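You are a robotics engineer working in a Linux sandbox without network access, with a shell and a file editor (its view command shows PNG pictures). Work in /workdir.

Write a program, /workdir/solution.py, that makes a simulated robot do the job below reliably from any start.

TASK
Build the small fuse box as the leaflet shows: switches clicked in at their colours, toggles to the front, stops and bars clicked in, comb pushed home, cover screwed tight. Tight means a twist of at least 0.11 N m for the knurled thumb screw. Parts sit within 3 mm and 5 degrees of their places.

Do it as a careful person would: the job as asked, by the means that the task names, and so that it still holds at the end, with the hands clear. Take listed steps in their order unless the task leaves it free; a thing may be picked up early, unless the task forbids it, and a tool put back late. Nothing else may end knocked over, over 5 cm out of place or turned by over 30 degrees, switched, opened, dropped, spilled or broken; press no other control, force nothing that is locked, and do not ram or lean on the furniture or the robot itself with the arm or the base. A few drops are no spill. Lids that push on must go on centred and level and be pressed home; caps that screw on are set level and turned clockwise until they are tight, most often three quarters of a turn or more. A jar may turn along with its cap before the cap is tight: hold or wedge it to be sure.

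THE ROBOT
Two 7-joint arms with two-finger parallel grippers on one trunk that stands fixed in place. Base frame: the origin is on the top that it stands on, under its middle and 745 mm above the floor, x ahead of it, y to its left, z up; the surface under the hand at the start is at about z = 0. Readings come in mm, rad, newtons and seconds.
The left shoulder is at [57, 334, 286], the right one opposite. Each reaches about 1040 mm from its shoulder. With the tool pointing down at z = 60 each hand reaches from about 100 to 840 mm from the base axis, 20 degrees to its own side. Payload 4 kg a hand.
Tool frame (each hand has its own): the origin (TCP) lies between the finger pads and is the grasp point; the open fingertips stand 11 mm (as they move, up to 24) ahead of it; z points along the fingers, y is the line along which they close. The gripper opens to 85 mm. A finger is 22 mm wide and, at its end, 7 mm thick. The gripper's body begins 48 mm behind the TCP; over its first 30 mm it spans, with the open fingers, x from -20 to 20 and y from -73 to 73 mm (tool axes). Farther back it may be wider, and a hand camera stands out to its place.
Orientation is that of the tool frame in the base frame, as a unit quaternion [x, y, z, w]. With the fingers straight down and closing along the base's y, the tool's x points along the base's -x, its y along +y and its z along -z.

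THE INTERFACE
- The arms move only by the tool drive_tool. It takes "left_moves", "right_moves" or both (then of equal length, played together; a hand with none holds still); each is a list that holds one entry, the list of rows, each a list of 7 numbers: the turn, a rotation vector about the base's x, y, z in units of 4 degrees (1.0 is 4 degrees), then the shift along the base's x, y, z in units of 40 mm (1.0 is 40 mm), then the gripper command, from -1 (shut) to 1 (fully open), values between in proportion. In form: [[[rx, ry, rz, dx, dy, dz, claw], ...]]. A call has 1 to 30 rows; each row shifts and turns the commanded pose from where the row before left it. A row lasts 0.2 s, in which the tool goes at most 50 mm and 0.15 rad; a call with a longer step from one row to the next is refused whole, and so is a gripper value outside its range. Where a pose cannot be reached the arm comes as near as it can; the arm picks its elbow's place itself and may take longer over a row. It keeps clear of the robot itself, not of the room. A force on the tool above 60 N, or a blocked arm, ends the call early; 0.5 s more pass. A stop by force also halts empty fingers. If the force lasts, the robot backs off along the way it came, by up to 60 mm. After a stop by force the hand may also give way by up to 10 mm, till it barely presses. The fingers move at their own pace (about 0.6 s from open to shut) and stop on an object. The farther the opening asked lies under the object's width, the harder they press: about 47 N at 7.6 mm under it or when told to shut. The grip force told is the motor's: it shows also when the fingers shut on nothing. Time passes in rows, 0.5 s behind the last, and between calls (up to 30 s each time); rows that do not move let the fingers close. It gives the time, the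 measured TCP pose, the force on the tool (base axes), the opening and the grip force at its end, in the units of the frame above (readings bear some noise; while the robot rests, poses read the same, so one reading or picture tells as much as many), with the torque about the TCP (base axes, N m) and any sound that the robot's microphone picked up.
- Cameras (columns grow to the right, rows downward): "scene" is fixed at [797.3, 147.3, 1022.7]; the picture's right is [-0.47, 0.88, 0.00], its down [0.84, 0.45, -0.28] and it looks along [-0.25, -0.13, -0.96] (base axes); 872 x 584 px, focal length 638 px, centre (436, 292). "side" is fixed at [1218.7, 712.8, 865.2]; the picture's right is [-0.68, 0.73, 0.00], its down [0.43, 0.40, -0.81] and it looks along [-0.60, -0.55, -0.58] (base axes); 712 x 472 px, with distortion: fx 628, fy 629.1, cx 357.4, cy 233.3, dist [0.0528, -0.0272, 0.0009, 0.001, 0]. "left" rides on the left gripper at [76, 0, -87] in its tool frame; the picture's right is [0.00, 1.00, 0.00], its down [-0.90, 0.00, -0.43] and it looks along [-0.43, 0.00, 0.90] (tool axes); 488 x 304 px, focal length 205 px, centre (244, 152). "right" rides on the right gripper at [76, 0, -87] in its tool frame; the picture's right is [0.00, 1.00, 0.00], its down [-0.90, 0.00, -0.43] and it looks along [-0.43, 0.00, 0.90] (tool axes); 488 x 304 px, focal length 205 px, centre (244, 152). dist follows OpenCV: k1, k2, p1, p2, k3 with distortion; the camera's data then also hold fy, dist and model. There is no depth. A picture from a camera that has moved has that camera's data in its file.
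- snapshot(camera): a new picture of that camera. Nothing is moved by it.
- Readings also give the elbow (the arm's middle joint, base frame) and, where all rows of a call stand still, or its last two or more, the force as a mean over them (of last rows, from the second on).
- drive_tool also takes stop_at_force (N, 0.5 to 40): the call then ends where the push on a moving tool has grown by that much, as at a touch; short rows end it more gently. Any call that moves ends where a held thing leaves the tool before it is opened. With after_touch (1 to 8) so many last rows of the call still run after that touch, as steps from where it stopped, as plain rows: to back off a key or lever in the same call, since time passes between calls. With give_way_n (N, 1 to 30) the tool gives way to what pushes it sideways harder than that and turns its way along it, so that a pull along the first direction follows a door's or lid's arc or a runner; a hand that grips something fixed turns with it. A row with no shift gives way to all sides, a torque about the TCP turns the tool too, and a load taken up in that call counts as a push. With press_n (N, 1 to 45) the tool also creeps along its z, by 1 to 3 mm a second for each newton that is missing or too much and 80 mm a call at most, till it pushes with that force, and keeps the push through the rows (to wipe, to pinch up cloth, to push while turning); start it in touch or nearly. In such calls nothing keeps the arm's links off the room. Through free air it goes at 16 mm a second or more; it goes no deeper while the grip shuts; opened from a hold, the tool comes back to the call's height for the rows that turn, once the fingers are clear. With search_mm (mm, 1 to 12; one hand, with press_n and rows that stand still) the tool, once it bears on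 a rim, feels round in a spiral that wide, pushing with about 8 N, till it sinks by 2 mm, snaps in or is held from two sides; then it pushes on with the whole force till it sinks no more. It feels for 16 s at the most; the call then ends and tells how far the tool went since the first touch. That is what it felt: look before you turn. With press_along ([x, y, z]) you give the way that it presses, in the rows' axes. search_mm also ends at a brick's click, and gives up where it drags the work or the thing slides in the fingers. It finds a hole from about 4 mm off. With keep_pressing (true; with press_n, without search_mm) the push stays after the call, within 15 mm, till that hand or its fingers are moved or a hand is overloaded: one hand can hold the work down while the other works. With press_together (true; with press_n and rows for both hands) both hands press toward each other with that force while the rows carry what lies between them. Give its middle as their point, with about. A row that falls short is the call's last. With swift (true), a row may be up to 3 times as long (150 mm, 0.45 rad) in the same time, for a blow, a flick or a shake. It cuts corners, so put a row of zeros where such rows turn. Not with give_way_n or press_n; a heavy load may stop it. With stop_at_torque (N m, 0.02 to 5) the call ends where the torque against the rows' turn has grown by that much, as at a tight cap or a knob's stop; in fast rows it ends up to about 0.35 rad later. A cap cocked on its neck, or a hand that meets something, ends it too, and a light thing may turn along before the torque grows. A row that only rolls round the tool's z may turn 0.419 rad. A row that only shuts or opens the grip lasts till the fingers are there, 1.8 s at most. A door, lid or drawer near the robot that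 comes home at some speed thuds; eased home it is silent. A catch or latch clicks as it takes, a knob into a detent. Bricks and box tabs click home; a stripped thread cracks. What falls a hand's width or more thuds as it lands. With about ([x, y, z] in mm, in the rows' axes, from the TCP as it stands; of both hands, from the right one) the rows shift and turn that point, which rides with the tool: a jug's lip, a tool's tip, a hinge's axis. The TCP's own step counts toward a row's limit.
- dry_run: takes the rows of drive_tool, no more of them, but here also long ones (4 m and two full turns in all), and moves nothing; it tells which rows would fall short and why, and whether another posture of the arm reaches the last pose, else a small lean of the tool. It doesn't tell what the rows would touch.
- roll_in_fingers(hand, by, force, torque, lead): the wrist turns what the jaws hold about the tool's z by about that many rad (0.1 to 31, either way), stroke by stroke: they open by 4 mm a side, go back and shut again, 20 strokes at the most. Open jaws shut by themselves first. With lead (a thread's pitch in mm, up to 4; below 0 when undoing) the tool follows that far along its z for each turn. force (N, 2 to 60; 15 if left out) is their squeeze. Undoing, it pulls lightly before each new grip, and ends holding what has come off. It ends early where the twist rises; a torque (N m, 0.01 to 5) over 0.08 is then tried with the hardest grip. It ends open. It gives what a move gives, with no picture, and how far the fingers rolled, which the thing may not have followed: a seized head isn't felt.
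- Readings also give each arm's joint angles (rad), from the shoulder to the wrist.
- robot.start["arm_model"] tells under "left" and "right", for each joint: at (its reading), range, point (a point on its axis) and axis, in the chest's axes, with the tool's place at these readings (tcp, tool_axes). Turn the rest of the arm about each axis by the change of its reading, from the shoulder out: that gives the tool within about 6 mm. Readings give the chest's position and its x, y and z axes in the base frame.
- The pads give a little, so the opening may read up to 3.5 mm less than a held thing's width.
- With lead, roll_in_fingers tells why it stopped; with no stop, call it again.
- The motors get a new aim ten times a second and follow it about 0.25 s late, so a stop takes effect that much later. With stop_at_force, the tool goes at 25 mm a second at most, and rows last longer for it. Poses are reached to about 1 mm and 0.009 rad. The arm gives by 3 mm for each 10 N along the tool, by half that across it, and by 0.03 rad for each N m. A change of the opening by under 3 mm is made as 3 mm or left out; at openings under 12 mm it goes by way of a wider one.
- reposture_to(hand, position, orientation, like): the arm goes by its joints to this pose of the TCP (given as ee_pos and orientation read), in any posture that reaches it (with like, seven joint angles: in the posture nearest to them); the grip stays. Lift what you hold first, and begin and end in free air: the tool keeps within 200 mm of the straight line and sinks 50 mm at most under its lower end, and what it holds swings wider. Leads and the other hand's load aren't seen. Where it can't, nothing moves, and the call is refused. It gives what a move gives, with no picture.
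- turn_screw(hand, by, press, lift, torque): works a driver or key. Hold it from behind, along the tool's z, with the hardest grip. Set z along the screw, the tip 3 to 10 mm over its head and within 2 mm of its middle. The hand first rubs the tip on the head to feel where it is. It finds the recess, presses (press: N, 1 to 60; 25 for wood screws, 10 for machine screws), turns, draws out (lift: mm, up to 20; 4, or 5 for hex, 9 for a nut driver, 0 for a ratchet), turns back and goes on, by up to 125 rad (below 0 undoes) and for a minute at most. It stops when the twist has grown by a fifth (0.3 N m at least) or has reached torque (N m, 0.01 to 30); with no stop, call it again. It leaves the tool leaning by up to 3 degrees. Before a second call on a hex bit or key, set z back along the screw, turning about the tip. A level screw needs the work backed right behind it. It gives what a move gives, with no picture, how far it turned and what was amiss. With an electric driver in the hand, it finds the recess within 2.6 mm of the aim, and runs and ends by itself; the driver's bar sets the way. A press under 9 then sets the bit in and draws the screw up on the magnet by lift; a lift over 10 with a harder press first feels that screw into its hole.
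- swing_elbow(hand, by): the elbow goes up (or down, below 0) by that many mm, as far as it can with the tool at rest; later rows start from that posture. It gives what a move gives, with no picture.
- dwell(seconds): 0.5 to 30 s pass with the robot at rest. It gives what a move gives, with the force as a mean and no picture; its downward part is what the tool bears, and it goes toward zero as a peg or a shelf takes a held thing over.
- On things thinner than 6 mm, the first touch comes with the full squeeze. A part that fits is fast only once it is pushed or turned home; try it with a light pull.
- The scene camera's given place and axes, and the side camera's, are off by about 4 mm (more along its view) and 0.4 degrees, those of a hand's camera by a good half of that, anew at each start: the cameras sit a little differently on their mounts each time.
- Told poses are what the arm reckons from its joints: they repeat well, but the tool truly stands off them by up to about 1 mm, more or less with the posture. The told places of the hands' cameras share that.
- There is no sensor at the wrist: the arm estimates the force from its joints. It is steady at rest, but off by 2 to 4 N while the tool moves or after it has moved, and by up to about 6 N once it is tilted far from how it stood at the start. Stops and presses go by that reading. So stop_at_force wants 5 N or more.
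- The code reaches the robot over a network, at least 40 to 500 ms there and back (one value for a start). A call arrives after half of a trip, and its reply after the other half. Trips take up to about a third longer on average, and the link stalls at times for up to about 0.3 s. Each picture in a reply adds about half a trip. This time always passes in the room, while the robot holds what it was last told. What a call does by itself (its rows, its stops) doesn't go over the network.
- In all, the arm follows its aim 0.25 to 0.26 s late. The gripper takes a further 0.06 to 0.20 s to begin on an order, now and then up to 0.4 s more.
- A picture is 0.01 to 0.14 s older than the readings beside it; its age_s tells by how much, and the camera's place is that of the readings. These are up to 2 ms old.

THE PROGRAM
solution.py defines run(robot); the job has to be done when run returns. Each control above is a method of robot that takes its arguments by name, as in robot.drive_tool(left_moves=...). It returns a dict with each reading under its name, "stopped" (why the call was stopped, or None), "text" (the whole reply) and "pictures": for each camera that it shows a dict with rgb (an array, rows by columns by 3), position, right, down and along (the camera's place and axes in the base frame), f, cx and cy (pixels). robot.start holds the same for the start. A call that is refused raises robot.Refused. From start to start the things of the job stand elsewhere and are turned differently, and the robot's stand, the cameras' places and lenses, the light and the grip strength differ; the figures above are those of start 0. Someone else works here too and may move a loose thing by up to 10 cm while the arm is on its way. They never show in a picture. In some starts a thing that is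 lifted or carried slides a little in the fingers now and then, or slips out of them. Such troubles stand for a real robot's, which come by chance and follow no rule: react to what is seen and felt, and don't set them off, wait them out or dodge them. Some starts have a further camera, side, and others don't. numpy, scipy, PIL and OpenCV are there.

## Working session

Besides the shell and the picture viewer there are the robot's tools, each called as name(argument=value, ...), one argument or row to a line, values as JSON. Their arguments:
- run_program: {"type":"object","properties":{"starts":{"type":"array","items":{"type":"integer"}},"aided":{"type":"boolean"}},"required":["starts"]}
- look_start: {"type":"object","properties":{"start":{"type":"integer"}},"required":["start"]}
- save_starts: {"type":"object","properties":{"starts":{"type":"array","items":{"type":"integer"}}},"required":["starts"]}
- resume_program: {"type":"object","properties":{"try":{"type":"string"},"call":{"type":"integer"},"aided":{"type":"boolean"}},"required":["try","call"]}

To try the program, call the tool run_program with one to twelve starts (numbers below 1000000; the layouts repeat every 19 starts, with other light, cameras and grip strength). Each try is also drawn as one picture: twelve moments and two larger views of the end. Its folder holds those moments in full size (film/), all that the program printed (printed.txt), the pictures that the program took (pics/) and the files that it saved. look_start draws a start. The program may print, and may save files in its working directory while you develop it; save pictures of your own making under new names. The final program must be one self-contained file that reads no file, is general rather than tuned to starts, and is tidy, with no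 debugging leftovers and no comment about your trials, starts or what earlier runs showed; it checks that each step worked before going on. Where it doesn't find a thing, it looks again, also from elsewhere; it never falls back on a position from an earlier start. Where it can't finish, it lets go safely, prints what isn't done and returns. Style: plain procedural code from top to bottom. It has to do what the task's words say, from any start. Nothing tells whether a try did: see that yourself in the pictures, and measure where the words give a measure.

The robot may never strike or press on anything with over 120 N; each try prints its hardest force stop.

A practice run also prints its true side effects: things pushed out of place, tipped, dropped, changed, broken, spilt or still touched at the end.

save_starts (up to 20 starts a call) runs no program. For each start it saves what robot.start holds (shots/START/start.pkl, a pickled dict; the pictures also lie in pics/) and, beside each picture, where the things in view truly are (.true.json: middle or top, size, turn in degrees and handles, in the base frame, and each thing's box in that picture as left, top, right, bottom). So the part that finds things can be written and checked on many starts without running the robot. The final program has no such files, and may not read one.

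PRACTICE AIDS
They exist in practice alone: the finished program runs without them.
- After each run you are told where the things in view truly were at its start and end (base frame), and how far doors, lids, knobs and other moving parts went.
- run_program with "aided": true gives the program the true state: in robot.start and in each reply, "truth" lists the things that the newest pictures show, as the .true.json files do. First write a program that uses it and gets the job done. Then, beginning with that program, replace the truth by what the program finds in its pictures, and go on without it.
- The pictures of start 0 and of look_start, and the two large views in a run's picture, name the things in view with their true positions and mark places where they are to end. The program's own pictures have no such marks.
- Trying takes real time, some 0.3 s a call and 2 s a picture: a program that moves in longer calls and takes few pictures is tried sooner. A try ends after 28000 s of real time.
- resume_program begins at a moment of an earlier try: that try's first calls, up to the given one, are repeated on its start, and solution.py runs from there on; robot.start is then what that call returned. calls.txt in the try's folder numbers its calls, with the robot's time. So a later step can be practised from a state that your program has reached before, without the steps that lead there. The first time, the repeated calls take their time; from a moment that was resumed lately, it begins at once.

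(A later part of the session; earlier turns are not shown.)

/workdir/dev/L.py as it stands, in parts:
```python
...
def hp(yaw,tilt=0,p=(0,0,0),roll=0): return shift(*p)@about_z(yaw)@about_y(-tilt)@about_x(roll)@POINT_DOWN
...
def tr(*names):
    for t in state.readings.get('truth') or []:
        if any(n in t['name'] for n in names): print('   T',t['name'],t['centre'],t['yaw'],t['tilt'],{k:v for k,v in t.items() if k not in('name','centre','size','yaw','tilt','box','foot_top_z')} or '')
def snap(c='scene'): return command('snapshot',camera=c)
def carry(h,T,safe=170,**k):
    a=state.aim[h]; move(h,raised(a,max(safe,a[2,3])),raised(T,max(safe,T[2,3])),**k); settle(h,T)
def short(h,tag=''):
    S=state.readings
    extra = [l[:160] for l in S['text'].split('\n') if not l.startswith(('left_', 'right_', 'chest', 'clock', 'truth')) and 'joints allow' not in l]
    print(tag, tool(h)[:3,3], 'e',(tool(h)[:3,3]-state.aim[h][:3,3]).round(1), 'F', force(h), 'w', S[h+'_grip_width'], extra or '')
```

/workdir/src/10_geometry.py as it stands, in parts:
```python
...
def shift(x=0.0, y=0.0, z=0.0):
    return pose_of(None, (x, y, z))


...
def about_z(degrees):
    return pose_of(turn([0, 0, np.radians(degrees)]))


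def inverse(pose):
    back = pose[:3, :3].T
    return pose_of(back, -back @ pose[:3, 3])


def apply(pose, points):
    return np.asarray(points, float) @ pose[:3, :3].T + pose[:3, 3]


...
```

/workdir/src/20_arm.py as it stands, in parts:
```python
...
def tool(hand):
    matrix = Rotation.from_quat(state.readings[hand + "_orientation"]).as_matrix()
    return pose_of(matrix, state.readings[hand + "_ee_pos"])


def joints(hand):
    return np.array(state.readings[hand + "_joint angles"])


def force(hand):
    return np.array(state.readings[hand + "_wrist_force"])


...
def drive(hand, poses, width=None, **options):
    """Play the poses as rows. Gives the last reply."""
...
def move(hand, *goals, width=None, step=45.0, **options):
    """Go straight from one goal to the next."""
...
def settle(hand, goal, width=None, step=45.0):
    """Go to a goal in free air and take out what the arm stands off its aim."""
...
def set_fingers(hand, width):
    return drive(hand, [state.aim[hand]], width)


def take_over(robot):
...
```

View /workdir/start0/pics/000_scene.png

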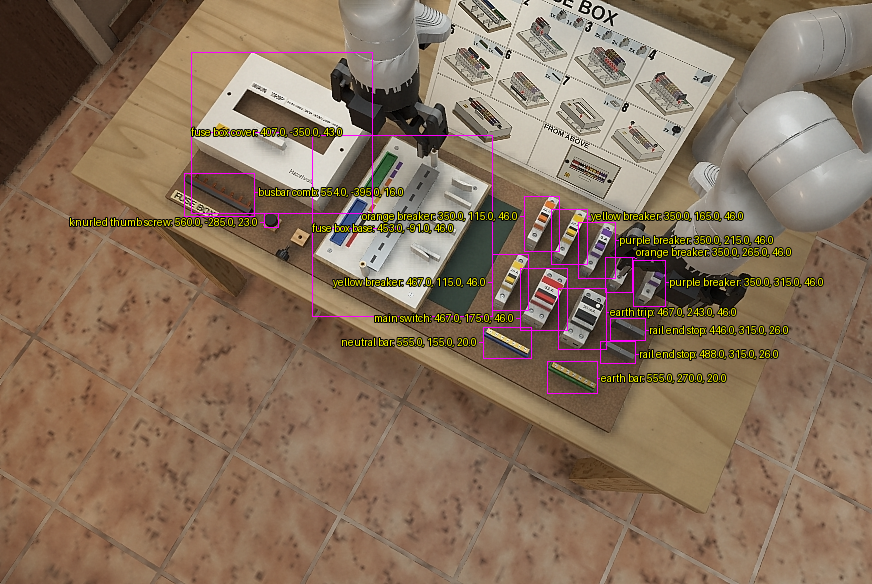

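```bash
cd /workdir; cat lay.py; python3 lay.py | head -80; python3 -c "
import json
t=json.load(open('shots/15/pics/000_scene.true.json')) if True else 0
print(json.dumps(t)[:5000])
"; ls shots/15/pics; cat dev/dims.py
```

```text
import json,numpy as np,pickle,os,sys
for s in range(19):
    T={}
    d=json.load(open(f'shots/{s}/pics/000_scene.true.json'))['things']
    st=pickle.load(open(f'shots/{s}/start.pkl','rb'))
    cov=[t for t in d if t['name']=='fuse box cover'][0]
    a=np.radians(cov['yaw']-90); R=np.array([[np.cos(a),np.sin(a)],[-np.sin(a),np.cos(a)]])
    o=np.array(cov['centre'][:2])
    print('START',s,'cover',cov['centre'],cov['yaw'],list(st['pictures']),len(d),'L',st['left_ee_pos'],'R',st['right_ee_pos'])
    nom={'busbar comb':[(554,-395)],'fuse box cover':[(407,-350)],'main switch':[(467,175)],'earth trip':[(467,243)],'orange breaker':[(350,115),(350,265)],'yellow breaker':[(350,165),(467,115)],'purple breaker':[(350,215),(350,315)],'rail end stop':[(446,315),(488,315)],'neutral bar':[(555,155)],'earth bar':[(555,270)],'knurled thumb screw':[(560,-285)]}
    for t in d:
        p=R@(np.array(t['centre'][:2])-o)+[407,-350]
        if t['name'] in nom and min(np.hypot(*(p-n)) for n in nom[t['name']])<2.5 and t['tilt']==0: continue
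        print('    ',t['name'],p.round(),t['centre'],'yaw',t['yaw'],'rel',(t['yaw']-cov['yaw']+180)%360-180,'tilt',t['tilt'])
START 0 cover [407.0, -350.0, 43.0] 90.0 ['scene', 'right', 'left', 'side'] 16 L [461.2, 287.4, 276.0] R [450.0, -95.3, 301.1]
     fuse box base [453. -91.] [453.0, -91.0, 46.0] yaw 179.0 rel 89.0 tilt 0
START 1 cover [407.0, -350.0, 43.0] 90.0 ['scene', 'right', 'left', 'side'] 16 L [403.5, 220.8, 348.6] R [436.2, -144.4, 267.3]
     fuse box base [455. -69.] [455.0, -69.0, 46.0] yaw -178.0 rel 92.0 tilt 0
     earth bar [562. 261.] [562.0, 261.0, 16.0] yaw 96.0 rel 6.0 tilt 90
START 2 cover [677.0, -242.0, 43.0] 135.0 ['scene', 'right', 'left', 'side'] 16 L [507.3, 411.9, 260.1] R [451.2, -89.4, 259.1]
     fuse box base [442. -60.] [497.0, -12.0, 46.0] yaw 135.0 rel 0.0 tilt 0
     earth trip [481. 238.] [314.0, 226.0, 27.0] yaw 108.0 rel -27.0 tilt 90
     knurled thumb screw [ 544. -288.] [730.0, -101.0, 22.0] yaw -170.0 rel 55.0 tilt 5
START 3 cover [252.0, -182.0, 43.0] 45.0 ['scene', 'right', 'left', 'side'] 16 L [473.9, 265.7, 281.2] R [442.5, -124.1, 288.2]
     fuse box base [471. -59.] [503.0, -21.0, 46.0] yaw 133.0 rel 88.0 tilt 0
     earth bar [572. 279.] [814.0, 146.0, 16.0] yaw 78.0 rel 33.0 tilt 90
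START 4 cover [407.0, -400.0, 43.0] 90.0 ['scene', 'right', 'left', 'side'] 16 L [418.0, 191.5, 302.0] R [429.8, -164.9, 255.6]
     fuse box base [506. -49.] [506.0, -99.0, 46.0] yaw -98.0 rel 172.0 tilt 0
     earth trip [555. 359.] [555.0, 309.0, 27.0] yaw 77.0 rel -13.0 tilt 90
     knurled thumb screw [ 526. -288.] [526.0, -338.0, 20.0] yaw 92.0 rel 2.0 tilt 90
START 5 cover [252.0, -182.0, 43.0] 45.0 ['scene', 'right', 'left', 'side'] 16 L [480.9, 253.6, 317.4] R [365.2, -85.8, 355.7]
     fuse box base [443. -59.] [483.0, -2.0, 46.0] yaw 45.0 rel 0.0 tilt 0
     neutral bar [571. 155.] [725.0, 59.0, 16.0] yaw -90.0 rel -135.0 tilt 90
START 6 cover [252.0, -182.0, 43.0] 45.0 ['scene', 'right', 'left', 'side'] 16 L [474.0, 266.7, 270.0] R [446.0, -112.8, 283.0]
     fuse box base [418. -54.] [469.0, 20.0, 46.0] yaw 130.0 rel 85.0 tilt 0
     neutral bar [572. 146.] [719.0, 52.0, 16.0] yaw 85.0 rel 40.0 tilt 90
     knurled thumb screw [ 578. -288.] [417.0, -259.0, 22.0] yaw -107.0 rel -152.0 tilt 0
START 7 cover [252.0, -182.0, 43.0] 45.0 ['scene', 'right', 'left', 'side'] 16 L [444.3, 312.4, 255.3] R [431.2, -160.6, 285.9]
     fuse box base [498. -60.] [521.0, -41.0, 46.0] yaw 131.0 rel 86.0 tilt 0
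START 8 cover [407.0, -250.0, 43.0] 90.0 ['scene', 'right', 'left', 'side'] 16 L [393.6, 375.3, 325.9] R [375.6, -19.6, 364.9]
     fuse box base [469. -23.] [469.0, 77.0, 46.0] yaw -177.0 rel 93.0 tilt 0
START 9 cover [252.0, -182.0, 43.0] 45.0 ['scene', 'right', 'left', 'side'] 16 L [501.1, 350.9, 264.5] R [442.8, -123.2, 298.6]
     fuse box base [467. -48.] [508.0, -11.0, 46.0] yaw 46.0 rel 1.0 tilt 0
START 10 cover [252.0, -182.0, 43.0] 45.0 ['scene', 'right', 'left', 'side'] 16 L [507.6, 368.4, 281.4] R [443.3, -122.6, 266.1]
     fuse box base [510. -40.] [544.0, -35.0, 46.0] yaw -133.0 rel -178.0 tilt 0
START 11 cover [407.0, -300.0, 43.0] 90.0 ['scene', 'right', 'left', 'side'] 16 L [483.9, 398.8, 349.1] R [447.9, -103.6, 271.6]
     fuse box base [456. -52.] [456.0, -2.0, 46.0] yaw -170.0 rel 100.0 tilt 0
START 12 cover [252.0, -182.0, 43.0] 45.0 ['scene', 'right', 'left', 'side'] 16 L [457.5, 294.0, 331.6] R [447.2, -107.5, 323.0]
     fuse box base [422. -83.] [451.0, -4.0, 46.0] yaw 131.0 rel 86.0 tilt 0
START 13 cover [407.0, -350.0, 43.0] 90.0 ['scene', 'right', 'left', 'side'] 16 L [390.9, 242.0, 358.9] R [442.0, -129.4, 328.6]
     fuse box base [461. -99.] [461.0, -99.0, 46.0] yaw -1.0 rel -91.0 tilt 0
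     knurled thumb screw [ 570. -265.] [570.0, -265.0, 22.0] yaw -93.0 rel 177.0 tilt 0
START 14 cover [407.0, -450.0, 43.0] 90.0 ['scene', 'right', 'left', 'side'] 16 L [446.2, 111.5, 265.7] R [414.3, -200.0, 333.1]
     fuse box base [443. -60.] [443.0, -160.0, 46.0] yaw 90.0 rel 0.0 tilt 0
     neutral bar [570. 175.] [570.0, 75.0, 16.0] yaw 158.0 rel 68.0 tilt 90
START 15 cover [407.0, -350.0, 43.0] 90.0 ['scene', 'right', 'left', 'side'] 16 L [488.1, 239.1, 320.9] R [442.3, -125.8, 288.5]
     fuse box base [443. -60.] [443.0, -60.0, 46.0] yaw 90.0 rel 0.0 tilt 0
     earth bar [546. 280.] [546.0, 280.0, 16.0] yaw 93.0 rel 3.0 tilt 90
     knurled thumb screw [ 560. -270.] [560.0, -270.0, 22.0] yaw 148.0 rel 58.0 tilt 6
START 16 cover [407.0, -250.0, 43.0] 90.0 ['scene', 'right', 'left', 'side'] 16 L [451.6, 434.8, 297.5] R [375.2, -28.1, 307.5]
     fuse box base [461. -73.] [461.0, 27.0, 46.0] yaw 14.0 rel -76.0 tilt 0
     busbar comb [ 570. -375.] [570.0, -275.0, 16.0] yaw 55.0 rel -35.0 tilt 0
     neutral bar [568. 146.] [568.0, 246.0, 16.0] yaw 55.0 rel -35.0 tilt 90
START 17 cover [407.0, -250.0, 43.0] 90.0 ['scene', 'right', 'left', 'side'] 16 L [456.9, 397.6, 324.6] R [375.9, -13.7, 305.0]
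     fuse box base [456. -72.] [456.0, 28.0, 46.0] yaw 0.0 rel -90.0 tilt 0
START 18 cover [251.0, -202.0, 43.0] -135.0 ['scene', 'right', 'left', 'side'] 16 L [469.1, 274.0, 353.8] R [451.7, -86.3, 305.2]
     fuse box base [ 384. -655.] [483.0, -2.0, 46.0] yaw 45.0 rel -180.0 tilt 0
     busbar comb [ 273. -320.] [325.0, -318.0, 16.0] yaw 45.0 rel -180.0 tilt 0
     main switch [ 360. -890.] [666.0, 147.0, 46.0] yaw 45.0 rel -180.0 tilt 0
     earth trip [ 360. -958.] [714.0, 195.0, 46.0] yaw 45.0 rel -180.0 tilt 0
     orange breaker [ 477. -830.] [541.0, 187.0, 46.0] yaw 45.0 rel -180.0 tilt 0
     yellow breaker [ 478. -880.] [576.0, 223.0, 46.0] yaw 45.0 rel -180.0 tilt 0
     yellow breaker [ 360. -831.] [624.0, 105.0, 46.0] yaw 45.0 rel -180.0 tilt 0
     orange breaker [ 477. -980.] [647.0, 293.0, 46.0] yaw 45.0 rel -180.0 tilt 0
     purple breaker [ 477. -931.] [612.0, 258.0, 46.0] yaw 45.0 rel -180.0 tilt 0
     purple breaker [  478. -1030.] [682.0, 329.0, 46.0] yaw 45.0 rel -180.0 tilt 0
     rail end stop [  382. -1030.] [750.0, 261.0, 26.0] yaw 135.0 rel -90.0 tilt 0
     rail end stop [  339. -1030.] [780.0, 231.0, 26.0] yaw 135.0 rel -90.0 tilt 0
     neutral bar [ 273. -870.] [714.0, 71.0, 20.0] yaw 45.0 rel -180.0 tilt 0
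     earth bar [ 273. -985.] [795.0, 152.0, 20.0] yaw 45.0 rel -180.0 tilt 0
     knurled thumb screw [ 267. -431.] [407.0, -244.0, 23.0] yaw 45.0 rel -180.0 tilt 0
{"time_s": 0.0, "things": [{"name": "fuse box base", "centre": [443.0, -60.0, 46.0], "size": [260.0, 198.0, 69.0], "yaw": 90.0, "tilt": 0, "foot_top_z": [11.0, 80.0], "box": [275, 230, 490, 413]}, {"name": "busbar comb", "centre": [554.0, -395.0, 16.0], "size": [132.0, 23.0, 14.0], "yaw": 90.0, "tilt": 0, "foot_top_z": [9.0, 23.0], "box": [127, 454, 227, 505]}, {"name": "fuse box cover", "centre": [407.0, -350.0, 43.0], "size": [250.0, 190.0, 68.0], "yaw": 90.0, "tilt": 0, "foot_top_z": [9.0, 77.0], "box": [68, 270, 286, 464]}, {"name": "main switch", "centre": [467.0, 175.0, 46.0], "size": [36.0, 85.0, 74.0], "yaw": 90.0, "tilt": 0, "foot_top_z": [9.0, 83.0], "box": [511, 240, 560, 308]}, {"name": "earth trip", "centre": [467.0, 243.0, 46.0], "size": [36.0, 85.0, 74.0], "yaw": 90.0, "tilt": 0, "foot_top_z": [9.0, 83.0], "box": [552, 225, 603, 292]}, {"name": "orange breaker", "centre": [350.0, 115.0, 46.0], "size": [18.0, 85.0, 74.0], "yaw": 90.0, "tilt": 0, "foot_top_z": [9.0, 83.0], "box": [451, 191, 484, 254]}, {"name": "yellow breaker", "centre": [350.0, 165.0, 46.0], "size": [18.0, 85.0, 74.0], "yaw": 90.0, "tilt": 0, "foot_top_z": [9.0, 83.0], "box": [480, 181, 515, 243]}, {"name": "yellow breaker", "centre": [467.0, 115.0, 46.0], "size": [18.0, 85.0, 74.0], "yaw": 90.0, "tilt": 0, "foot_top_z": [9.0, 83.0], "box": [480, 256, 517, 320]}, {"name": "orange breaker", "centre": [350.0, 265.0, 46.0], "size": [18.0, 85.0, 74.0], "yaw": 90.0, "tilt": 0, "foot_top_z": [9.0, 83.0], "box": [538, 160, 575, 221]}, {"name": "purple breaker", "centre": [350.0, 215.0, 46.0], "size": [18.0, 85.0, 74.0], "yaw": 90.0, "tilt":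 0, "foot_top_z": [9.0, 83.0], "box": [509, 170, 545, 232]}, {"name": "purple breaker", "centre": [350.0, 315.0, 46.0], "size": [18.0, 85.0, 74.0], "yaw": 90.0, "tilt": 0, "foot_top_z": [9.0, 83.0], "box": [566, 159, 605, 211]}, {"name": "rail end stop", "centre": [446.0, 315.0, 26.0], "size": [8.0, 48.0, 34.0], "yaw": 180.0, "tilt": 0, "foot_top_z": [9.0, 43.0], "box": [595, 220, 630, 245]}, {"name": "rail end stop", "centre": [488.0, 315.0, 26.0], "size": [8.0, 48.0, 34.0], "yaw": 180.0, "tilt": 0, "foot_top_z": [9.0, 43.0], "box": [607, 243, 643, 267]}, {"name": "neutral bar", "centre": [555.0, 155.0, 20.0], "size": [80.0, 14.0, 22.0], "yaw": 90.0, "tilt": 0, "foot_top_z": [9.0, 31.0], "box": [520, 319, 574, 349]}, {"name": "earth bar", "centre": [546.0, 280.0, 16.0], "size": [80.0, 14.0, 22.0], "yaw": 93.0, "tilt": 90, "foot_top_z": [9.0, 23.0], "box": [593, 281, 646, 316]}, {"name": "knurled thumb screw", "centre": [560.0, -270.0, 22.0], "size": [22.0, 22.0, 26.0], "yaw": 148.0, "tilt": 6, "foot_top_z": [8.0, 37.0], "box": [257, 436, 274, 453]}]}
000_left.json
000_left.png
000_left.true.json
000_right.json
000_right.png
000_right.true.json
000_scene.json
000_scene.png
000_scene.true.json
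000_side.json
000_side.png
000_side.true.json
from D import *
from scipy.optimize import least_squares
from bundle import campose
def m_switch(d,w,col):
    h=w/2-d['gap']
    b=[block('grey',(-h,h),(-42.5,42.5),(d['notch'],d['sh'])),block('grey',(-h,h),(-42.5,-d['nw']),(0,d['notch']+1)),block('grey',(-h,h),(d['nw'],42.5),(0,d['notch']+1)),
       block('grey',(-h,h),(-d['nose'],d['nose']),(d['sh']-1,d['top'])),
       block(col,(-h+d['pin'],h-d['pin']),(d['p0'],d['p1']),(d['top']-.2,d['top']+.2)),
       block('dark',(-h+d['sin'],h-d['sin']),(d['s0'],d['s1']),(d['top']-.2,d['top']+.2)),
       block(col,(-h+d['tin'],h-d['tin']),(d['t0'],d['t1']),(d['top'],d['ttop'])),
       block(col,(-h+d['pin'],h-d['pin']),(-d['nose']+.2,-d['nose']-.2),(d['f0'],d['f1']),)]
    for x in ([0] if w<20 else [-9,9]):
        for s in (1,-1):
            b.append(disc('dark',x,s*d['sy'],d['sr'],(d['sh']-.1,d['sh']+.1)))
            b.append(block('dark',span(x,d['hw']),(s*42.4,s*42.6),(d['h0'],d['h1'])))
    return b
def m_bar(d,col): return [block(col,(-40,40),(-7,7),(0,d['bh'])),block('brass',span(0,d['bl']),span(0,d['bw']),(d['bh']-1,d['bt']))]
def m_stop(d): return [block('slate',span(0,d['ew']),(-24,24),(d['en'],d['et'])),block('slate',span(0,d['ew']),(-24,-d['enw']),(0,d['en']+1)),block('slate',span(0,d['ew']),(d['enw'],24),(0,d['en']+1))]
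def m_comb(d): return [block('slate',span(0,d['cl']),(-11.5,d['cy']),(0,d['ch'])),block('copper',span(0,d['sl']),(d['sy0'],d['sy1']),(d['ch']-.2,d['ch']+.2))]+[block('copper',span(d['tx']+18*k,d['tw']),(d['cy']-1,d['ty']),(d['tz0'],d['tz1'])) for k in range(-3,4)]
def m_screw(d): return [disc('dark',0,0,d['hr'],(d['hz'],26)),disc('dark',0,0,d['kr'],(0,d['hz']+1))]
def m_holder(d): return [block('wood',span(0,d['ow']),span(0,d['ow']),(0,d['oh'])),disc('dark',0,0,d['or'],(d['oh']-.1,d['oh']+.1))]
def m_cover(d):
    t=d['vt'];wy=d['vy']
    return [block('white',(-125,125),(-95,wy-d['wh']),(0,t)),block('white',(-125,125),(wy+d['wh'],95),(0,t)),block('white',(-125,-d['ww']),(-95,95),(0,t)),block('white',(d['ww'],125),(-95,95),(0,t)),
      block('dark',span(0,2*d['ww']+2),span(wy,2*d['wh']+2),(t-4,t-d['vth'])),block('white',span(d['gx'],d['gl']),(d['g0'],d['g1']),(t-1,d['gt'])),block('yellow',(d['y0'],d['y1']),(d['y2'],d['y3']),(t-.1,t+.1)),
      disc('dark',-d['vx'],d['vhy'],d['vr'],(t-.1,t+.1)),disc('dark',d['vx'],d['vhy'],d['vr'],(t-.1,t+.1))]
def m_base(d):
    p=d['pz'];ry=d['ry']
    b=[block('wood',(-130,130),(-99,99),(0,d['bz'])),block('white',span(0,d['pw']),(d['py0'],d['py1']),(d['bz']-1,p)),block('steel',span(0,d['rl']),span(ry,d['rw']),(d['rz']-1.2,d['rz']))]
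    x=-90
    for c,w in zip(['red','dark','orange','yellow','yellow','orange','purple','purple'],[36,36]+[18]*6):
        b.append(block(c,span((x+w/2)*d['pitch']/18+d['mx'],w-d['mg']),(d['m0'],d['m1']),(p-.1,p+.1)));x+=w
    for k in range(8): b.append(block('dark',span((k-3.5)*d['slp'],d['sll']),span(ry,d['slw']),(d['rz']-.1,d['rz']+.1)))
    for c,s in (('blue',-1),('green',1)):
        X=s*d['qx'];Y=d['qy'];L=d['ql']/2;W=d['qw']/2;l=d['qli']/2;w=d['qwi']/2;z=(p,d['qz'])
        b+=[block(c,(X-L,X+L),(Y-W,Y-w),z),block(c,(X-L,X+L),(Y+w,Y+W),z),block(c,(X-L,X-l),(Y-W,Y+W),z),block(c,(X+l,X+L),(Y-W,Y+W),z),block(c,(X-l,X+l),(Y-w,Y+w),(p-.1,p+.3))]
        b+=[disc('white',s*d['ox'],d['oy'],d['orr'],(p,d['oz'])),disc('brass',s*d['ox'],d['oy'],d['ori'],(d['oz']-.1,d['oz']+.1))]
        for yy in (d['scy0'],d['scy1']): b.append(disc('steel',s*d['scx'],yy,d['scr'],(p,p+.4)))
        b.append(block('white',span(0,d['gdw']),(-d['gdl'],0),(p,d['gdz']),shift(d['gdx']+s*d['gds'],d['gdy'],0)@about_z(s*d['gda'])))
    for k in (-1,0,1): b.append(block('white',span(d['ribx']+k*d['ribp'],d['ribw']),(d['rib0'],d['rib1']),(p,d['ribz'])))
    return b
D0=dict(gap=.2,notch=5.5,sh=44,nw=18,nose=22.5,top=68,pin=1,p0=9,p1=21,sin=2,s0=-16,s1=-1,tin=2,t0=-16,t1=-9,ttop=75,f0=54,f1=66,sy=32,sr=3.5,hw=9,h0=18,h1=28,
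 bh=12,bl=74,bw=8,bt=21,ew=8,en=5.5,et=34,enw=18,cl=132,cy=0,ch=14,sl=128,sy0=-5,sy1=-1,tx=0,tw=5,ty=11.5,tz0=6,tz1=8,hr=11,hz=12,kr=3,ow=26,oh=12,
 vt=52,vy=4.5,wh=23.2,ww=91,vth=2.5,gx=0,gl=60,g0=-46,g1=-35,gt=68,y0=-96,y1=-75,y2=-72,y3=-53,vx=113,vhy=4.5,vr=3,
 pz=23,ry=4.5,bz=20,pw=246,py0=-93,py1=93,rl=208,rw=35,rz=30.5,pitch=18,mx=0,mg=3.5,m0=52,m1=58,slp=25.5,sll=14,slw=4.5,qx=50,qy=75,ql=87,qw=21,qli=81,qwi=15,qz=29,ox=113,oy=4.5,orr=5.5,oz=69,ori=3.2,scx=108,scy0=76,scy1=-76,scr=4,
 gdw=3,gdl=37,gdz=46,gdx=27,gds=69,gdy=-40,gda=5,ribx=18,ribp=53,ribw=6,rib0=-88,rib1=-40,ribz=41);D0['or']=3
def world(d):
    o=lambda n,x,y,z,a:shift(x+d.get(n+'_x',0),y+d.get(n+'_y',0),z)@about_z(a)
    W=[(m_base(d),o('B',443,-60,11,90)),(m_cover(d),o('C',407,-350,9,90)),(m_comb(d),o('K',554.5,-395,9,90)),(m_screw(d),o('S',560,-230,10,0)),(m_holder(d),o('H',560,-285,9,0)),(m_holder(d),o('S',560,-230,9,0)),
     (m_switch(d,36,'red'),o('a',467,175,9,90)),(m_switch(d,36,'dark'),o('a',467,243,9,90)),(m_switch(d,18,'yellow'),o('a',467,115,9,90))]
    W+=[(m_switch(d,18,c),o('b',350,115+50*k,9,90)) for k,c in enumerate(['orange','yellow','purple','orange','purple'])]
    W+=[(m_stop(d),o('e',446,315,9,0)),(m_stop(d),o('f',488,315,9,0)),(m_bar(d,'blue'),o('n',555,155,9,90)),(m_bar(d,'green'),o('g',546,280,16,93+d.get('g_a',0))@about_x(90)@shift(0,0,-11))]
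    return joined([(shape_of(b),p) for b,p in W])
def seen(W,c,sp=3):
    eye=c['position'];P,T,N=edge_points(W,eye,sp)
    ok=(P-eye)@c['along']>40;P,T,N=P[ok],T[ok],N[ok]
    uv=proj0(c,P);ok=(uv[:,0]>8)&(uv[:,0]<480)&(uv[:,1]>8)&((uv[:,1]<176)|((abs(uv[:,0]-244)<66)&(uv[:,1]<265)))&(np.linalg.norm(P-eye,axis=1)<290)
    P,T,N,uv=P[ok],T[ok],N[ok],uv[ok]
    if not len(P): return None
    t=unit(proj0(c,P+T*.1)-uv);n=np.c_[-t[:,1],t[:,0]]
    ray=lambda q:unit(c['along']+np.outer((q[:,0]-c['cx'])/c['f'],c['right'])+np.outer((q[:,1]-c['cy'])/c['f'],c['down']))
    dist=np.linalg.norm(P-eye,axis=1)
    A=cast(W,eye,ray(uv+.05*n));B=cast(W,eye,ray(uv-.05*n))
    ok=(abs(np.minimum(A[0],B[0])-dist)<.6)&((A[1]==N)|(B[1]==N))
    A=cast(W,eye,ray(uv+1.0*n));B=cast(W,eye,ray(uv-1.0*n))
    ca=np.where(A[1]<0,-1,W.colours[A[1]]);cb=np.where(B[1]<0,-1,W.colours[B[1]])
    ok&=(ca!=cb)|((A[2]*B[2]).sum(1)<.5)
    return P[ok],N[ok],uv[ok],n[ok]
def measure(c,uv,n,reach):
    im=cv2.GaussianBlur(c['rgb'].astype(np.float32),(0,0),.6)
    s=np.arange(-reach-1,reach+1.01,.5);t=np.c_[n[:,1],-n[:,0]]
    pr=0
    for k in (-1,0,1):
        q=(uv[:,None]+s[:,None]*n[:,None]+k*t[:,None]-.5).astype(np.float32);pr=pr+cv2.remap(im,q[...,0],q[...,1],cv2.INTER_CUBIC)/3
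    g=np.linalg.norm(pr[:,2:]-pr[:,:-2],axis=2);s=s[1:-1]
    pk=(g[:,1:-1]>=g[:,2:])&(g[:,1:-1]>g[:,:-2]);sc=pk*np.minimum(g[:,1:-1],30)*np.exp(-.5*(s[1:-1]/(reach*.7))**2)
    i=sc.argmax(1)+1;r=np.arange(len(g));a,b,e=g[r,i-1],g[r,i],g[r,i+1]
    return s[i]+.25*(a-e)/(a-2*b+e-1e-6),np.clip((b-4)/15,0,1)*(sc.max(1)>0)
def draw(c,W,s=3):
    im=cv2.resize(c['rgb'],None,fx=s,fy=s,interpolation=cv2.INTER_CUBIC);r=seen(W,c,1.5)
    if r:
        for u,v in r[2]: im[int(v*s),int(u*s)]=(0,255,0);im[int(v*s),int(u*s)-1]=(255,0,255)
    return im
if __name__=='__main__':
    sets=pickle.load(open('/workdir/dev/cal.pkl','rb'));sets=[sets[0],sets[1][:8],sets[2]]
    d=dict(D0);d.update({k+a:0 for k in 'BCKSHabefng' for a in('_x','_y')});d['g_a']=0
    keys=list(d);x0=np.array([d[k] for k in keys],float);sig=np.array([(.4 if '_' in k and k[0]!='S' else 3) for k in keys])
    cams=[(k,c,campose(c)) for k,s in enumerate(sets) for c in s];nd=len(keys);n=nd+18+6*len(cams)
    x=np.r_[x0,np.zeros(n-nd)];prior=np.r_[sig,np.tile(np.repeat([2,.25],3),3),np.tile(np.repeat([.4,.08],3),len(cams))];m0=x.copy()
    def setcam(x,j):
        k,c,T=cams[j];v=x[nd+6*k:nd+6*k+6]+x[nd+18+6*j:nd+24+6*j];p=T@pose_of(turn(np.radians(v[3:])),v[:3]);c['right'],c['down'],c['along'],c['position']=p[:3].T.copy()
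    for reach in (5,4,3,3,2.5,2,2,1.5,1.5):
        W=world(dict(zip(keys,x)));Ws=[world(dict(zip(keys,x[:nd]+.1*np.eye(nd)[i]))) for i in range(nd)]
        J=[];r=[];w=[]
        for j,(k,c,T) in enumerate(cams):
            setcam(x,j);sv=seen(W,c)
            if not sv or not len(sv[0]): continue
            P,N,uv,nn=sv;off,wt=measure(c,uv,nn,reach)
            loc=np.einsum('pi,pij->pj',P-W.poses[N,:3,3],W.poses[N,:3,:3])/W.halves[N];Jj=np.zeros((len(P),n))
            for i,V in enumerate(Ws): Jj[:,i]=((proj0(c,np.einsum('pij,pj->pi',V.poses[N,:3,:3],loc*V.halves[N])+V.poses[N,:3,3])-uv)*nn).sum(1)/.1
            for i in range(6):
                y=x.copy();y[nd+6*k+i]+=.01;setcam(y,j);Jj[:,nd+6*k+i]=Jj[:,nd+18+6*j+i]=((proj0(c,P)-uv)*nn).sum(1)/.01
            setcam(x,j);J.append(Jj);r.append(off);w.append(wt)
        J=np.vstack(J);r=np.concatenate(r);w=np.concatenate(w);dx=np.zeros(n)
        for _ in range(5):
            ww=w/(1+((r-J@dx)/(reach*.25))**2)/1.0;H=J.T@(J*ww[:,None])+np.diag(prior**-2.);dx=np.linalg.solve(H,J.T@(ww*r)+(m0-x)/prior**2)
        x=x+dx;print(reach,len(r),np.median(abs(r[w>.5])))
    sd=np.sqrt(np.diag(np.linalg.inv(H)))
    print(' '.join(f'{k}={v:.1f}'+('?' if s>.5 else '') for k,v,s in zip(keys,x,sd)));print(x[nd:nd+18])
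    for j in range(len(cams)): setcam(x,j)
    pickle.dump((dict(zip(keys,x)),sets),open('/workdir/dev/dims.pkl','wb'))
    W=world(dict(zip(keys,x)));show([draw(sets[a][b],W,2)[:420] for a,b in [(0,0),(0,2),(0,4),(0,7),(1,0),(1,2),(0,9),(2,7)]],2)
```

```bash
cd /workdir; cat > solution.py <<'EOF'
import sys; sys.path.insert(0, '/workdir/dev')
from L import *
def run(robot):
    take_over(robot)
    h='left'
    move('right', hp(0,0,(400,-450,300)))
    B=shift(442.6,-60.3,11)@about_z(90)
    for k,(src,ex,ey) in enumerate([((467,175),0,0),((467,243),0,0),((350,115),0,0)]):
        P=shift(*src,9)@about_z(90)
        G=shift(0,0,SHOULDER+3+22)@POINT_DOWN
        carry(h,shift(0,0,40)@P@G,width=60)
        settle(h,P@G); set_fingers(h,0); short(h,'grip')
        S=B@shift(SWITCH_X[k]+ex,RAIL_Y+ey,RAIL_TOP-NOTCH)
        carry(h,shift(0,0,9)@S@G); short(h,'above')
        if k==0:
            for z in np.r_[0:-30:-2.5]:
                move(h,shift(0,0,z)@S@G); short(h,f'z{z}')
                if 'click' in state.readings['text'] or force(h)[2]>50: break
        elif k==1:
            move(h,shift(0,0,1)@S@G); short(h,'touch')
            drive(h,[state.aim[h]]*8,press_n=40); short(h,'press')
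        else:
            move(h,shift(0,0,1)@S@G); short(h,'touch')
            drive(h,[state.aim[h]]*3,press_n=40,search_mm=3); short(h,'search')
        move(h,shift(0,0,0)@S@G); short(h,'rest'); snap(); tr(['main','earth trip','orange'][k],'base')
        move(h,shift(0,0,4)@S@G); short(h,'pull')
        move(h,shift(0,0,0)@S@G)
        set_fingers(h,60); move(h,shift(0,0,50)@S@G); snap(h); tr(['main','earth trip','orange'][k],'base')
EOF
```

```text
(no output)
```

run_program(
  starts=[15],
  aided=true,
)

```text
start 15: the program ran to its end; ended at 119 s after 73 calls; force stops 0; side effects: none; picture: runs/011_start15/film.png
truly, at the start (base frame, mm): fuse box base middle [443.0, -60.0, 46.0], turned 90.0 degrees; busbar comb middle [554.0, -395.0, 16.0], turned 90.0 degrees; fuse box cover middle [407.0, -350.0, 43.0], turned 90.0 degrees; main switch middle [467.0, 175.0, 46.0], turned 90.0 degrees; earth trip middle [467.0, 243.0, 46.0], turned 90.0 degrees; orange breaker middle [350.0, 115.0, 46.0], turned 90.0 degrees; yellow breaker middle [350.0, 165.0, 46.0], turned 90.0 degrees; yellow breaker middle [467.0, 115.0, 46.0], turned 90.0 degrees; orange breaker middle [350.0, 265.0, 46.0], turned 90.0 degrees; purple breaker middle [350.0, 215.0, 46.0], turned 90.0 degrees; purple breaker middle [350.0, 315.0, 46.0], turned 90.0 degrees; rail end stop middle [446.0, 315.0, 26.0], turned 180.0 degrees; rail end stop middle [488.0, 315.0, 26.0], turned 180.0 degrees; neutral bar middle [555.0, 155.0, 20.0], turned 90.0 degrees; earth bar middle [546.0, 280.0, 16.0], turned 93.0 degrees; knurled thumb screw middle [560.0, -270.0, 22.0], turned 148.0 degrees
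truly, at the end (base frame, mm): fuse box base middle [442.0, -62.0, 46.0], turned 90.0 degrees; busbar comb middle [555.0, -395.0, 16.0], turned 90.0 degrees; fuse box cover middle [407.0, -350.0, 43.0], turned 90.0 degrees; main switch middle [437.0, -134.0, 72.0], turned 90.0 degrees; earth trip middle [437.0, -98.0, 72.0], turned 90.0 degrees; orange breaker middle [437.0, -70.0, 73.0], turned 90.0 degrees; yellow breaker middle [350.0, 165.0, 46.0], turned 90.0 degrees; yellow breaker middle [467.0, 115.0, 46.0], turned 90.0 degrees; orange breaker middle [350.0, 265.0, 46.0], turned 90.0 degrees; purple breaker middle [350.0, 215.0, 46.0], turned 90.0 degrees; purple breaker middle [350.0, 315.0, 46.0], turned 90.0 degrees; rail end stop middle [446.0, 315.0, 26.0], turned -180.0 degrees; rail end stop middle [488.0, 315.0, 26.0], turned -180.0 degrees; neutral bar middle [555.0, 155.0, 20.0], turned 90.0 degrees; earth bar middle [546.0, 280.0, 16.0], turned 93.0 degrees; knurled thumb screw middle [572.0, -258.0, 20.0], turned -180.0 degrees
[-0.7  4.2 14.4] w 44.7 
z-10.0 [ 438.6 -133.5  105.5] e [ 1.  -1.2 12.4] F [-1.6  5.1 17.4] w 44.7 
z-12.5 [ 438.7 -133.3  105.5] e [ 1.1 -1.  14.9] F [-1.8  6.7 21.7] w 44.7 
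z-15.0 [ 438.8 -133.4  105.4] e [ 1.2 -1.1 17.3] F [-2.5  7.4 25. ] w 44.7 
z-17.5 [ 438.9 -133.5  105.4] e [ 1.3 -1.2 19.8] F [-3.3  8.7 29.3] w 44.7 
z-20.0 [ 438.4 -132.8  104.4] e [ 0.8 -0.5 21.3] F [-5.7 10.3 32.7] w 44.7 ['heard: snap']
z-22.5 [ 438.4 -132.9  104.4] e [ 0.8 -0.6 23.8] F [-5.6 10.7 36.6] w 44.7 
z-25.0 [ 438.5 -133.   104.4] e [ 0.9 -0.7 26.3] F [-6.1 11.9 39.8] w 44.7 
z-27.5 [ 438.6 -133.1  104.3] e [ 1.  -0.8 28.7] F [-7.6 13.6 44.5] w 44.7 
rest [ 438.6 -133.1  104.4] e [ 1.  -0.8  1.3] F [ 3.1 -0.8  1.2] w 44.7 
   T fuse box base [443.0, -61.0, 46.0] 90.0 0 
   T main switch [439.0, -133.0, 72.0] 90.0 0 
pull [ 436.9 -132.4  104.3] e [-0.7 -0.1 -2.8] F [ 2.2  0.6 -7.4] w 44.7 
   T fuse box base [443.0, -61.0, 46.0] 90.0 0 
   T main switch [438.0, -133.0, 72.0] 90.0 0 
grip [467.5 243.5  78. ] e [0.5 0.5 0.4] F [0.5 0.3 1.3] w 45.2 
above [437.2 -96.  111.4] e [-0.4  0.3 -0.7] F [ 0.   0.9 -0.7] w 45.2 
touch [437.6 -96.2 105.2] e [0.  0.1 1.1] F [2.9 2.2 3.1] w 45.2 
press [438.1 -96.1 103.8] e [0. 0. 0.] F [-6.4 12.8 38.3] w 44.7 ['heard: snap']
rest [438.2 -96.3 103.8] e [0.6 0.  0.7] F [-6.3 12.6 38.4] w 44.7 
   T fuse box base [443.0, -61.0, 46.0] 90.0 0 
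   T earth trip [438.0, -97.0, 72.0] 90.0 0 
pull [438.2 -96.4 103.8] e [ 0.6 -0.1 -3.3] F [-5.1 11.1 33.6] w 44.7 
   T fuse box base [443.0, -61.0, 46.0] 90.0 0 
   T earth trip [438.0, -97.0, 72.0] 90.0 0 
grip [350.  115.2  77.5] e [ 0.   0.2 -0.1] F [2.1 1.5 1.2] w 44.7 
above [438.5 -69.4 119.9] e [ 0.9 -0.1  7.8] F [-5.5 12.3 38.6] w 44.7 
touch [438.4 -69.5 119.8] e [ 0.8 -0.2 15.7] F [-6.4 16.  51.1] w 44.7 
search [432.2 -63.7 104.1] e [0. 0. 0.] F [-0.4  1.1  2.2] w 44.7 ['the left tool went since the first touch: [-6.3, 5.7, -15.4]', 'stopped in row 3 (left hand): it sank and bears again, or is held from two sides; the commanded pose is now the measured one']
rest [437.5 -68.7 104.8] e [-0.1  0.6  1.7] F [-0.6  3.1  3.6] w 44.7 
   T fuse box base [442.0, -61.0, 46.0] 90.0 0 
   T orange breaker [437.0, -70.0, 73.0] 90.0 1 
   T orange breaker [350.0, 265.0, 46.0] 90.0 0 
pull [437.5 -68.7 105.3] e [-0.1  0.6 -1.8] F [ 0.5  2.4 -3.4] w 44.7 
   T fuse box base [442.0, -62.0, 46.0] 90.0 0 
   T orange breaker [437.0, -70.0, 73.0] 90.0 0 
   T orange breaker [350.0, 265.0, 46.0] 90.0 0
```

```bash
cd /workdir
cat > solution.py <<'EOF'
import sys; sys.path.insert(0, '/workdir/dev')
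from L import *
def push(h,way,most=50,fb=0.25,tag=''):
    start=state.aim[h]; f0=force(h); way=np.array(way,float); log=[]
    for i in range(12):
        f=force(h)-f0; along=-f@way; side=f+along*way
        move(h,shift(*(way*5+fb*side))@state.aim[h])
        f=force(h)-f0
        log.append(f'{(tool(h)[:3,3]-start[:3,3]).round(1)}{f.round()}')
        heard=[l for l in state.readings['text'].split('\n') if 'heard' in l or 'stopped' in l]
        if heard or -f@way>most: break
    print(tag,' '.join(log),heard,'aim',state.aim[h][:3,3]-start[:3,3],'T',state.readings[h+'_ft_torque'],'j',joints(h))
    move(h,tool(h))
def base():
    snap(); t=[t for t in state.readings['truth'] if t['name']=='fuse box base'][0]
    return t['centre'],t['yaw']
def run(robot):
    take_over(robot)
    h='left'
    move('right', hp(0,0,(400,-450,300)))
    B=shift(442.6,-60.3,11)@about_z(90)
    for k,(src,ex,ey) in enumerate([((467,175),-2.3,0),((467,243),0,0),((350,115),0,0),((467,115),0,1.5),((350,165),-1.5,0),((350,265),0,0),((350,215),0,0),((350,315),0,0)]):
        P=shift(*src,9)@about_z(90)
        G=shift(0 if k<2 else 3,0,SHOULDER+3+22)@POINT_DOWN
        carry(h,shift(0,0,40)@P@G,width=60)
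        settle(h,P@G); set_fingers(h,0)
        S=B@shift(SWITCH_X[k]+ex,RAIL_Y+ey,RAIL_TOP-NOTCH)
        carry(h,shift(0,0,9)@S@G,safe=190)
        move(h,shift(0,0,3)@S@G)
        push(h,(0,0,-1),tag=f'sw{k}'); print('   rest',apply(inverse(B),(tool(h)@inverse(G))[:3,3]),base())
        if k==0:
            a=state.aim[h]; move(h,shift(0,4,0)@a); short(h,'slide'); move(h,a)
        set_fingers(h,60); move(h,shift(0,0,50)@S@G)
    snap(h)
    for k,(src,end) in enumerate([((446,315),-1),((488,315),1)]):
        P=shift(*src,9)@about_z(0 if end>0 else 180)
        G=shift(8*end,0,17+21)@POINT_DOWN
        if end<0: P=shift(*src,9)@about_z(0)
        carry(h,shift(0,0,40)@P@G,width=62)
        settle(h,P@G); set_fingers(h,0); short(h,'grip')
        S=B@shift(94.3*end,RAIL_Y,RAIL_TOP-NOTCH)
        carry(h,shift(0,0,12)@S@G,safe=190); snap(h)
        move(h,shift(0,0,3)@S@G)
        push(h,(0,0,-1),tag=f'stop{k}'); print('   rest',apply(inverse(B),(tool(h)@inverse(G))[:3,3]),base())
        set_fingers(h,60); move(h,shift(0,0,70)@S@G)
    P=shift(555,155,9)@about_z(90); G=shift(0,0,13+24.5)@POINT_DOWN
    carry(h,shift(0,0,40)@P@G,width=25)
    settle(h,P@G); set_fingers(h,0); short(h,'grip')
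    S=B@shift(-POCKET_X,POCKET_Y,PLATE_TOP)
    carry(h,shift(0,0,9)@S@G,safe=190); snap(h)
    move(h,shift(0,0,3)@S@G)
    push(h,(0,0,-1),tag=f'bar'); print('   rest',apply(inverse(B),(tool(h)@inverse(G))[:3,3]),base())
    set_fingers(h,20); move(h,shift(0,0,90)@S@G); snap(h)
    move(h,hp(0,0,(450,250,250))); snap()
EOF
```

```text
(no output)
```

run_program(
  starts=[15],
  aided=true,
)

```text
start 15: the program ran to its end; ended at 344 s after 229 calls; force stops 0; side effects: none; picture: runs/012_start15/film.png
truly, at the start (base frame, mm): fuse box base middle [443.0, -60.0, 46.0], turned 90.0 degrees; busbar comb middle [554.0, -395.0, 16.0], turned 90.0 degrees; fuse box cover middle [407.0, -350.0, 43.0], turned 90.0 degrees; main switch middle [467.0, 175.0, 46.0], turned 90.0 degrees; earth trip middle [467.0, 243.0, 46.0], turned 90.0 degrees; orange breaker middle [350.0, 115.0, 46.0], turned 90.0 degrees; yellow breaker middle [350.0, 165.0, 46.0], turned 90.0 degrees; yellow breaker middle [467.0, 115.0, 46.0], turned 90.0 degrees; orange breaker middle [350.0, 265.0, 46.0], turned 90.0 degrees; purple breaker middle [350.0, 215.0, 46.0], turned 90.0 degrees; purple breaker middle [350.0, 315.0, 46.0], turned 90.0 degrees; rail end stop middle [446.0, 315.0, 26.0], turned 180.0 degrees; rail end stop middle [488.0, 315.0, 26.0], turned 180.0 degrees; neutral bar middle [555.0, 155.0, 20.0], turned 90.0 degrees; earth bar middle [546.0, 280.0, 16.0], turned 93.0 degrees; knurled thumb screw middle [560.0, -270.0, 22.0], turned 148.0 degrees
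truly, at the end (base frame, mm): fuse box base middle [443.0, -61.0, 46.0], turned 90.0 degrees; busbar comb middle [555.0, -395.0, 16.0], turned 90.0 degrees; fuse box cover middle [407.0, -350.0, 43.0], turned 90.0 degrees; main switch middle [438.0, -133.0, 72.0], turned 90.0 degrees; earth trip middle [438.0, -97.0, 72.0], turned 90.0 degrees; orange breaker middle [438.0, -70.0, 72.0], turned 90.0 degrees; yellow breaker middle [438.0, -34.0, 72.0], turned 90.0 degrees; yellow breaker middle [438.0, -52.0, 72.0], turned 90.0 degrees; orange breaker middle [438.0, -16.0, 72.0], turned 90.0 degrees; purple breaker middle [438.0, 2.0, 72.0], turned 90.0 degrees; purple breaker middle [438.0, 20.0, 72.0], turned 90.0 degrees; rail end stop middle [438.0, -155.0, 52.0], turned -90.0 degrees; rail end stop middle [438.0, 34.0, 52.0], turned -90.0 degrees; neutral bar middle [367.0, -111.0, 44.0], turned 90.0 degrees; earth bar middle [546.0, 280.0, 16.0], turned 93.0 degrees; knurled thumb screw middle [572.0, -258.0, 20.0], turned -180.0 degrees
0.2 -1.7][-2.  4. 20.] [ 1.   0.2 -2.7][-2.  4. 24.] ['heard: snap'] aim [ -1.35   2.1  -20.  ] T [-0.1, 0.63, -0.04] j [ 0.59  0.79 -0.38  1.42  0.32  0.99  0.53]
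   rest [-9.29  3.72 23.92] ([443.0, -61.0, 46.0], 90.0)
sw3 [ 1.5 -1.4 -1.3][4. 2. 1.] [ 1.9 -1.5 -1.5][1. 3. 9.] [ 2.3 -1.4 -1.6][ 0.  4. 16.] [ 2.4 -1.1 -2.4][-1.  4. 24.] ['heard: snap'] aim [  1.4    2.07 -20.  ] T [-0.35, 0.59, 0.07] j [ 0.56  0.78 -0.39  1.46  0.32  0.97  0.54]
   rest [ 7.61  4.09 24.11] ([443.0, -61.0, 46.0], 90.0)
sw4 [ 0.6  0.3 -1.3][-1.  1.  2.] [ 0.8  0.3 -1.4][-3.  3. 11.] [ 1.   0.2 -1.5][-4.  4. 19.] [ 1.1  0.6 -2.3][-4.  3. 25.] ['heard: snap'] aim [ -2.03   2.12 -20.  ] T [-0.13, 0.63, -0.13] j [ 0.53  0.75 -0.39  1.51  0.32  0.94  0.56]
   rest [25.61  3.9  24.22] ([443.0, -61.0, 46.0], 90.0)
sw5 [ 0.5 -0.9 -1. ][-2.  2.  4.] [ 0.8 -1.  -1.2][-4.  2. 12.] [ 0.9 -0.8 -2.1][-4.  4. 21.] ['heard: snap'] aim [ -1.47   0.97 -15.  ] T [-0.2, 0.34, 0.03] j [ 0.48  0.73 -0.42  1.55  0.35  0.93  0.56]
   rest [44.01  4.11 24.41] ([443.0, -61.0, 46.0], 90.0)
sw6 [ 0.2 -0.5 -1.5][-1.  1.  5.] [ 0.1 -0.5 -1.6][-2.  3. 15.] [ 0.8 -0.6 -2.3][-3.  1. 23.] ['heard: snap'] aim [ -0.8    1.12 -15.  ] T [0.06, 0.28, 0.01] j [ 0.43  0.72 -0.45  1.6   0.37  0.91  0.56]
   rest [62.4   4.39 24.2 ] ([443.0, -62.0, 46.0], 90.0)
sw7 [ 0.9 -0.3 -0.7][-4.  2.  8.] [ 0.8 -0.2 -0.9][-4.  1. 15.] [ 0.6 -0.6 -2. ][-3.  2. 22.] ['heard: snap'] aim [ -2.05   0.82 -15.  ] T [-0.01, 0.5, 0.04] j [ 0.38  0.7  -0.48  1.65  0.39  0.89  0.57]
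   rest [80.01  4.21 24.61] ([443.0, -61.0, 46.0], 90.0)
grip [438.2 315.6  47.1] e [0.2 0.6 0.1] F [0.9 0.2 1.9] w 48.1 
stop0 [ 0.8 -0.1 -1.7][-0.  1.  6.] [ 1.  -0.3 -1.9][-2.  2. 13.] [ 1.1 -0.6 -2.7][-1.  3. 19.] ['heard: snap'] aim [ -0.42   0.9  -15.  ] T [0.22, 0.29, -0.03] j [ 0.9   0.96 -0.03  1.1   0.03  1.09  0.64]
   rest [-94.91   3.89  23.78] ([443.0, -61.0, 46.0], 90.0)
grip [496.5 314.9  46.6] e [ 0.5 -0.1 -0.4] F [0.8 2.1 1.5] w 48.1 
stop1 [ 0.7 -0.5 -3. ][2. 1. 6.] ['heard: snap'] aim [ 0.  0. -5.] T [-0.38, 0.2, 0.16] j [ 0.42  0.71 -0.36  1.72  0.34  0.77  0.63]
   rest [93.8   4.07 23.5 ] ([443.0, -61.0, 46.0], 90.0)
grip [554.5 155.3  46.4] e [-0.5  0.3 -0.1] F [0.8 1.1 1.3] w 8.1 
bar [ 0.4 -0.3  1.3][0. 2. 6.] [ 0.7 -0.5  1.2][-0.  4. 14.] [0.9 0.1 0. ][-1.  4. 20.] ['heard: snap'] aim [ -0.03   1.58 -15.  ] T [0.07, 0.07, -0.01] j [ 0.75  0.82 -0.36  1.48  0.34  0.9   0.35]
   rest [-50.01  74.89  24.8 ] ([443.0, -61.0, 46.0], 90.0)
```

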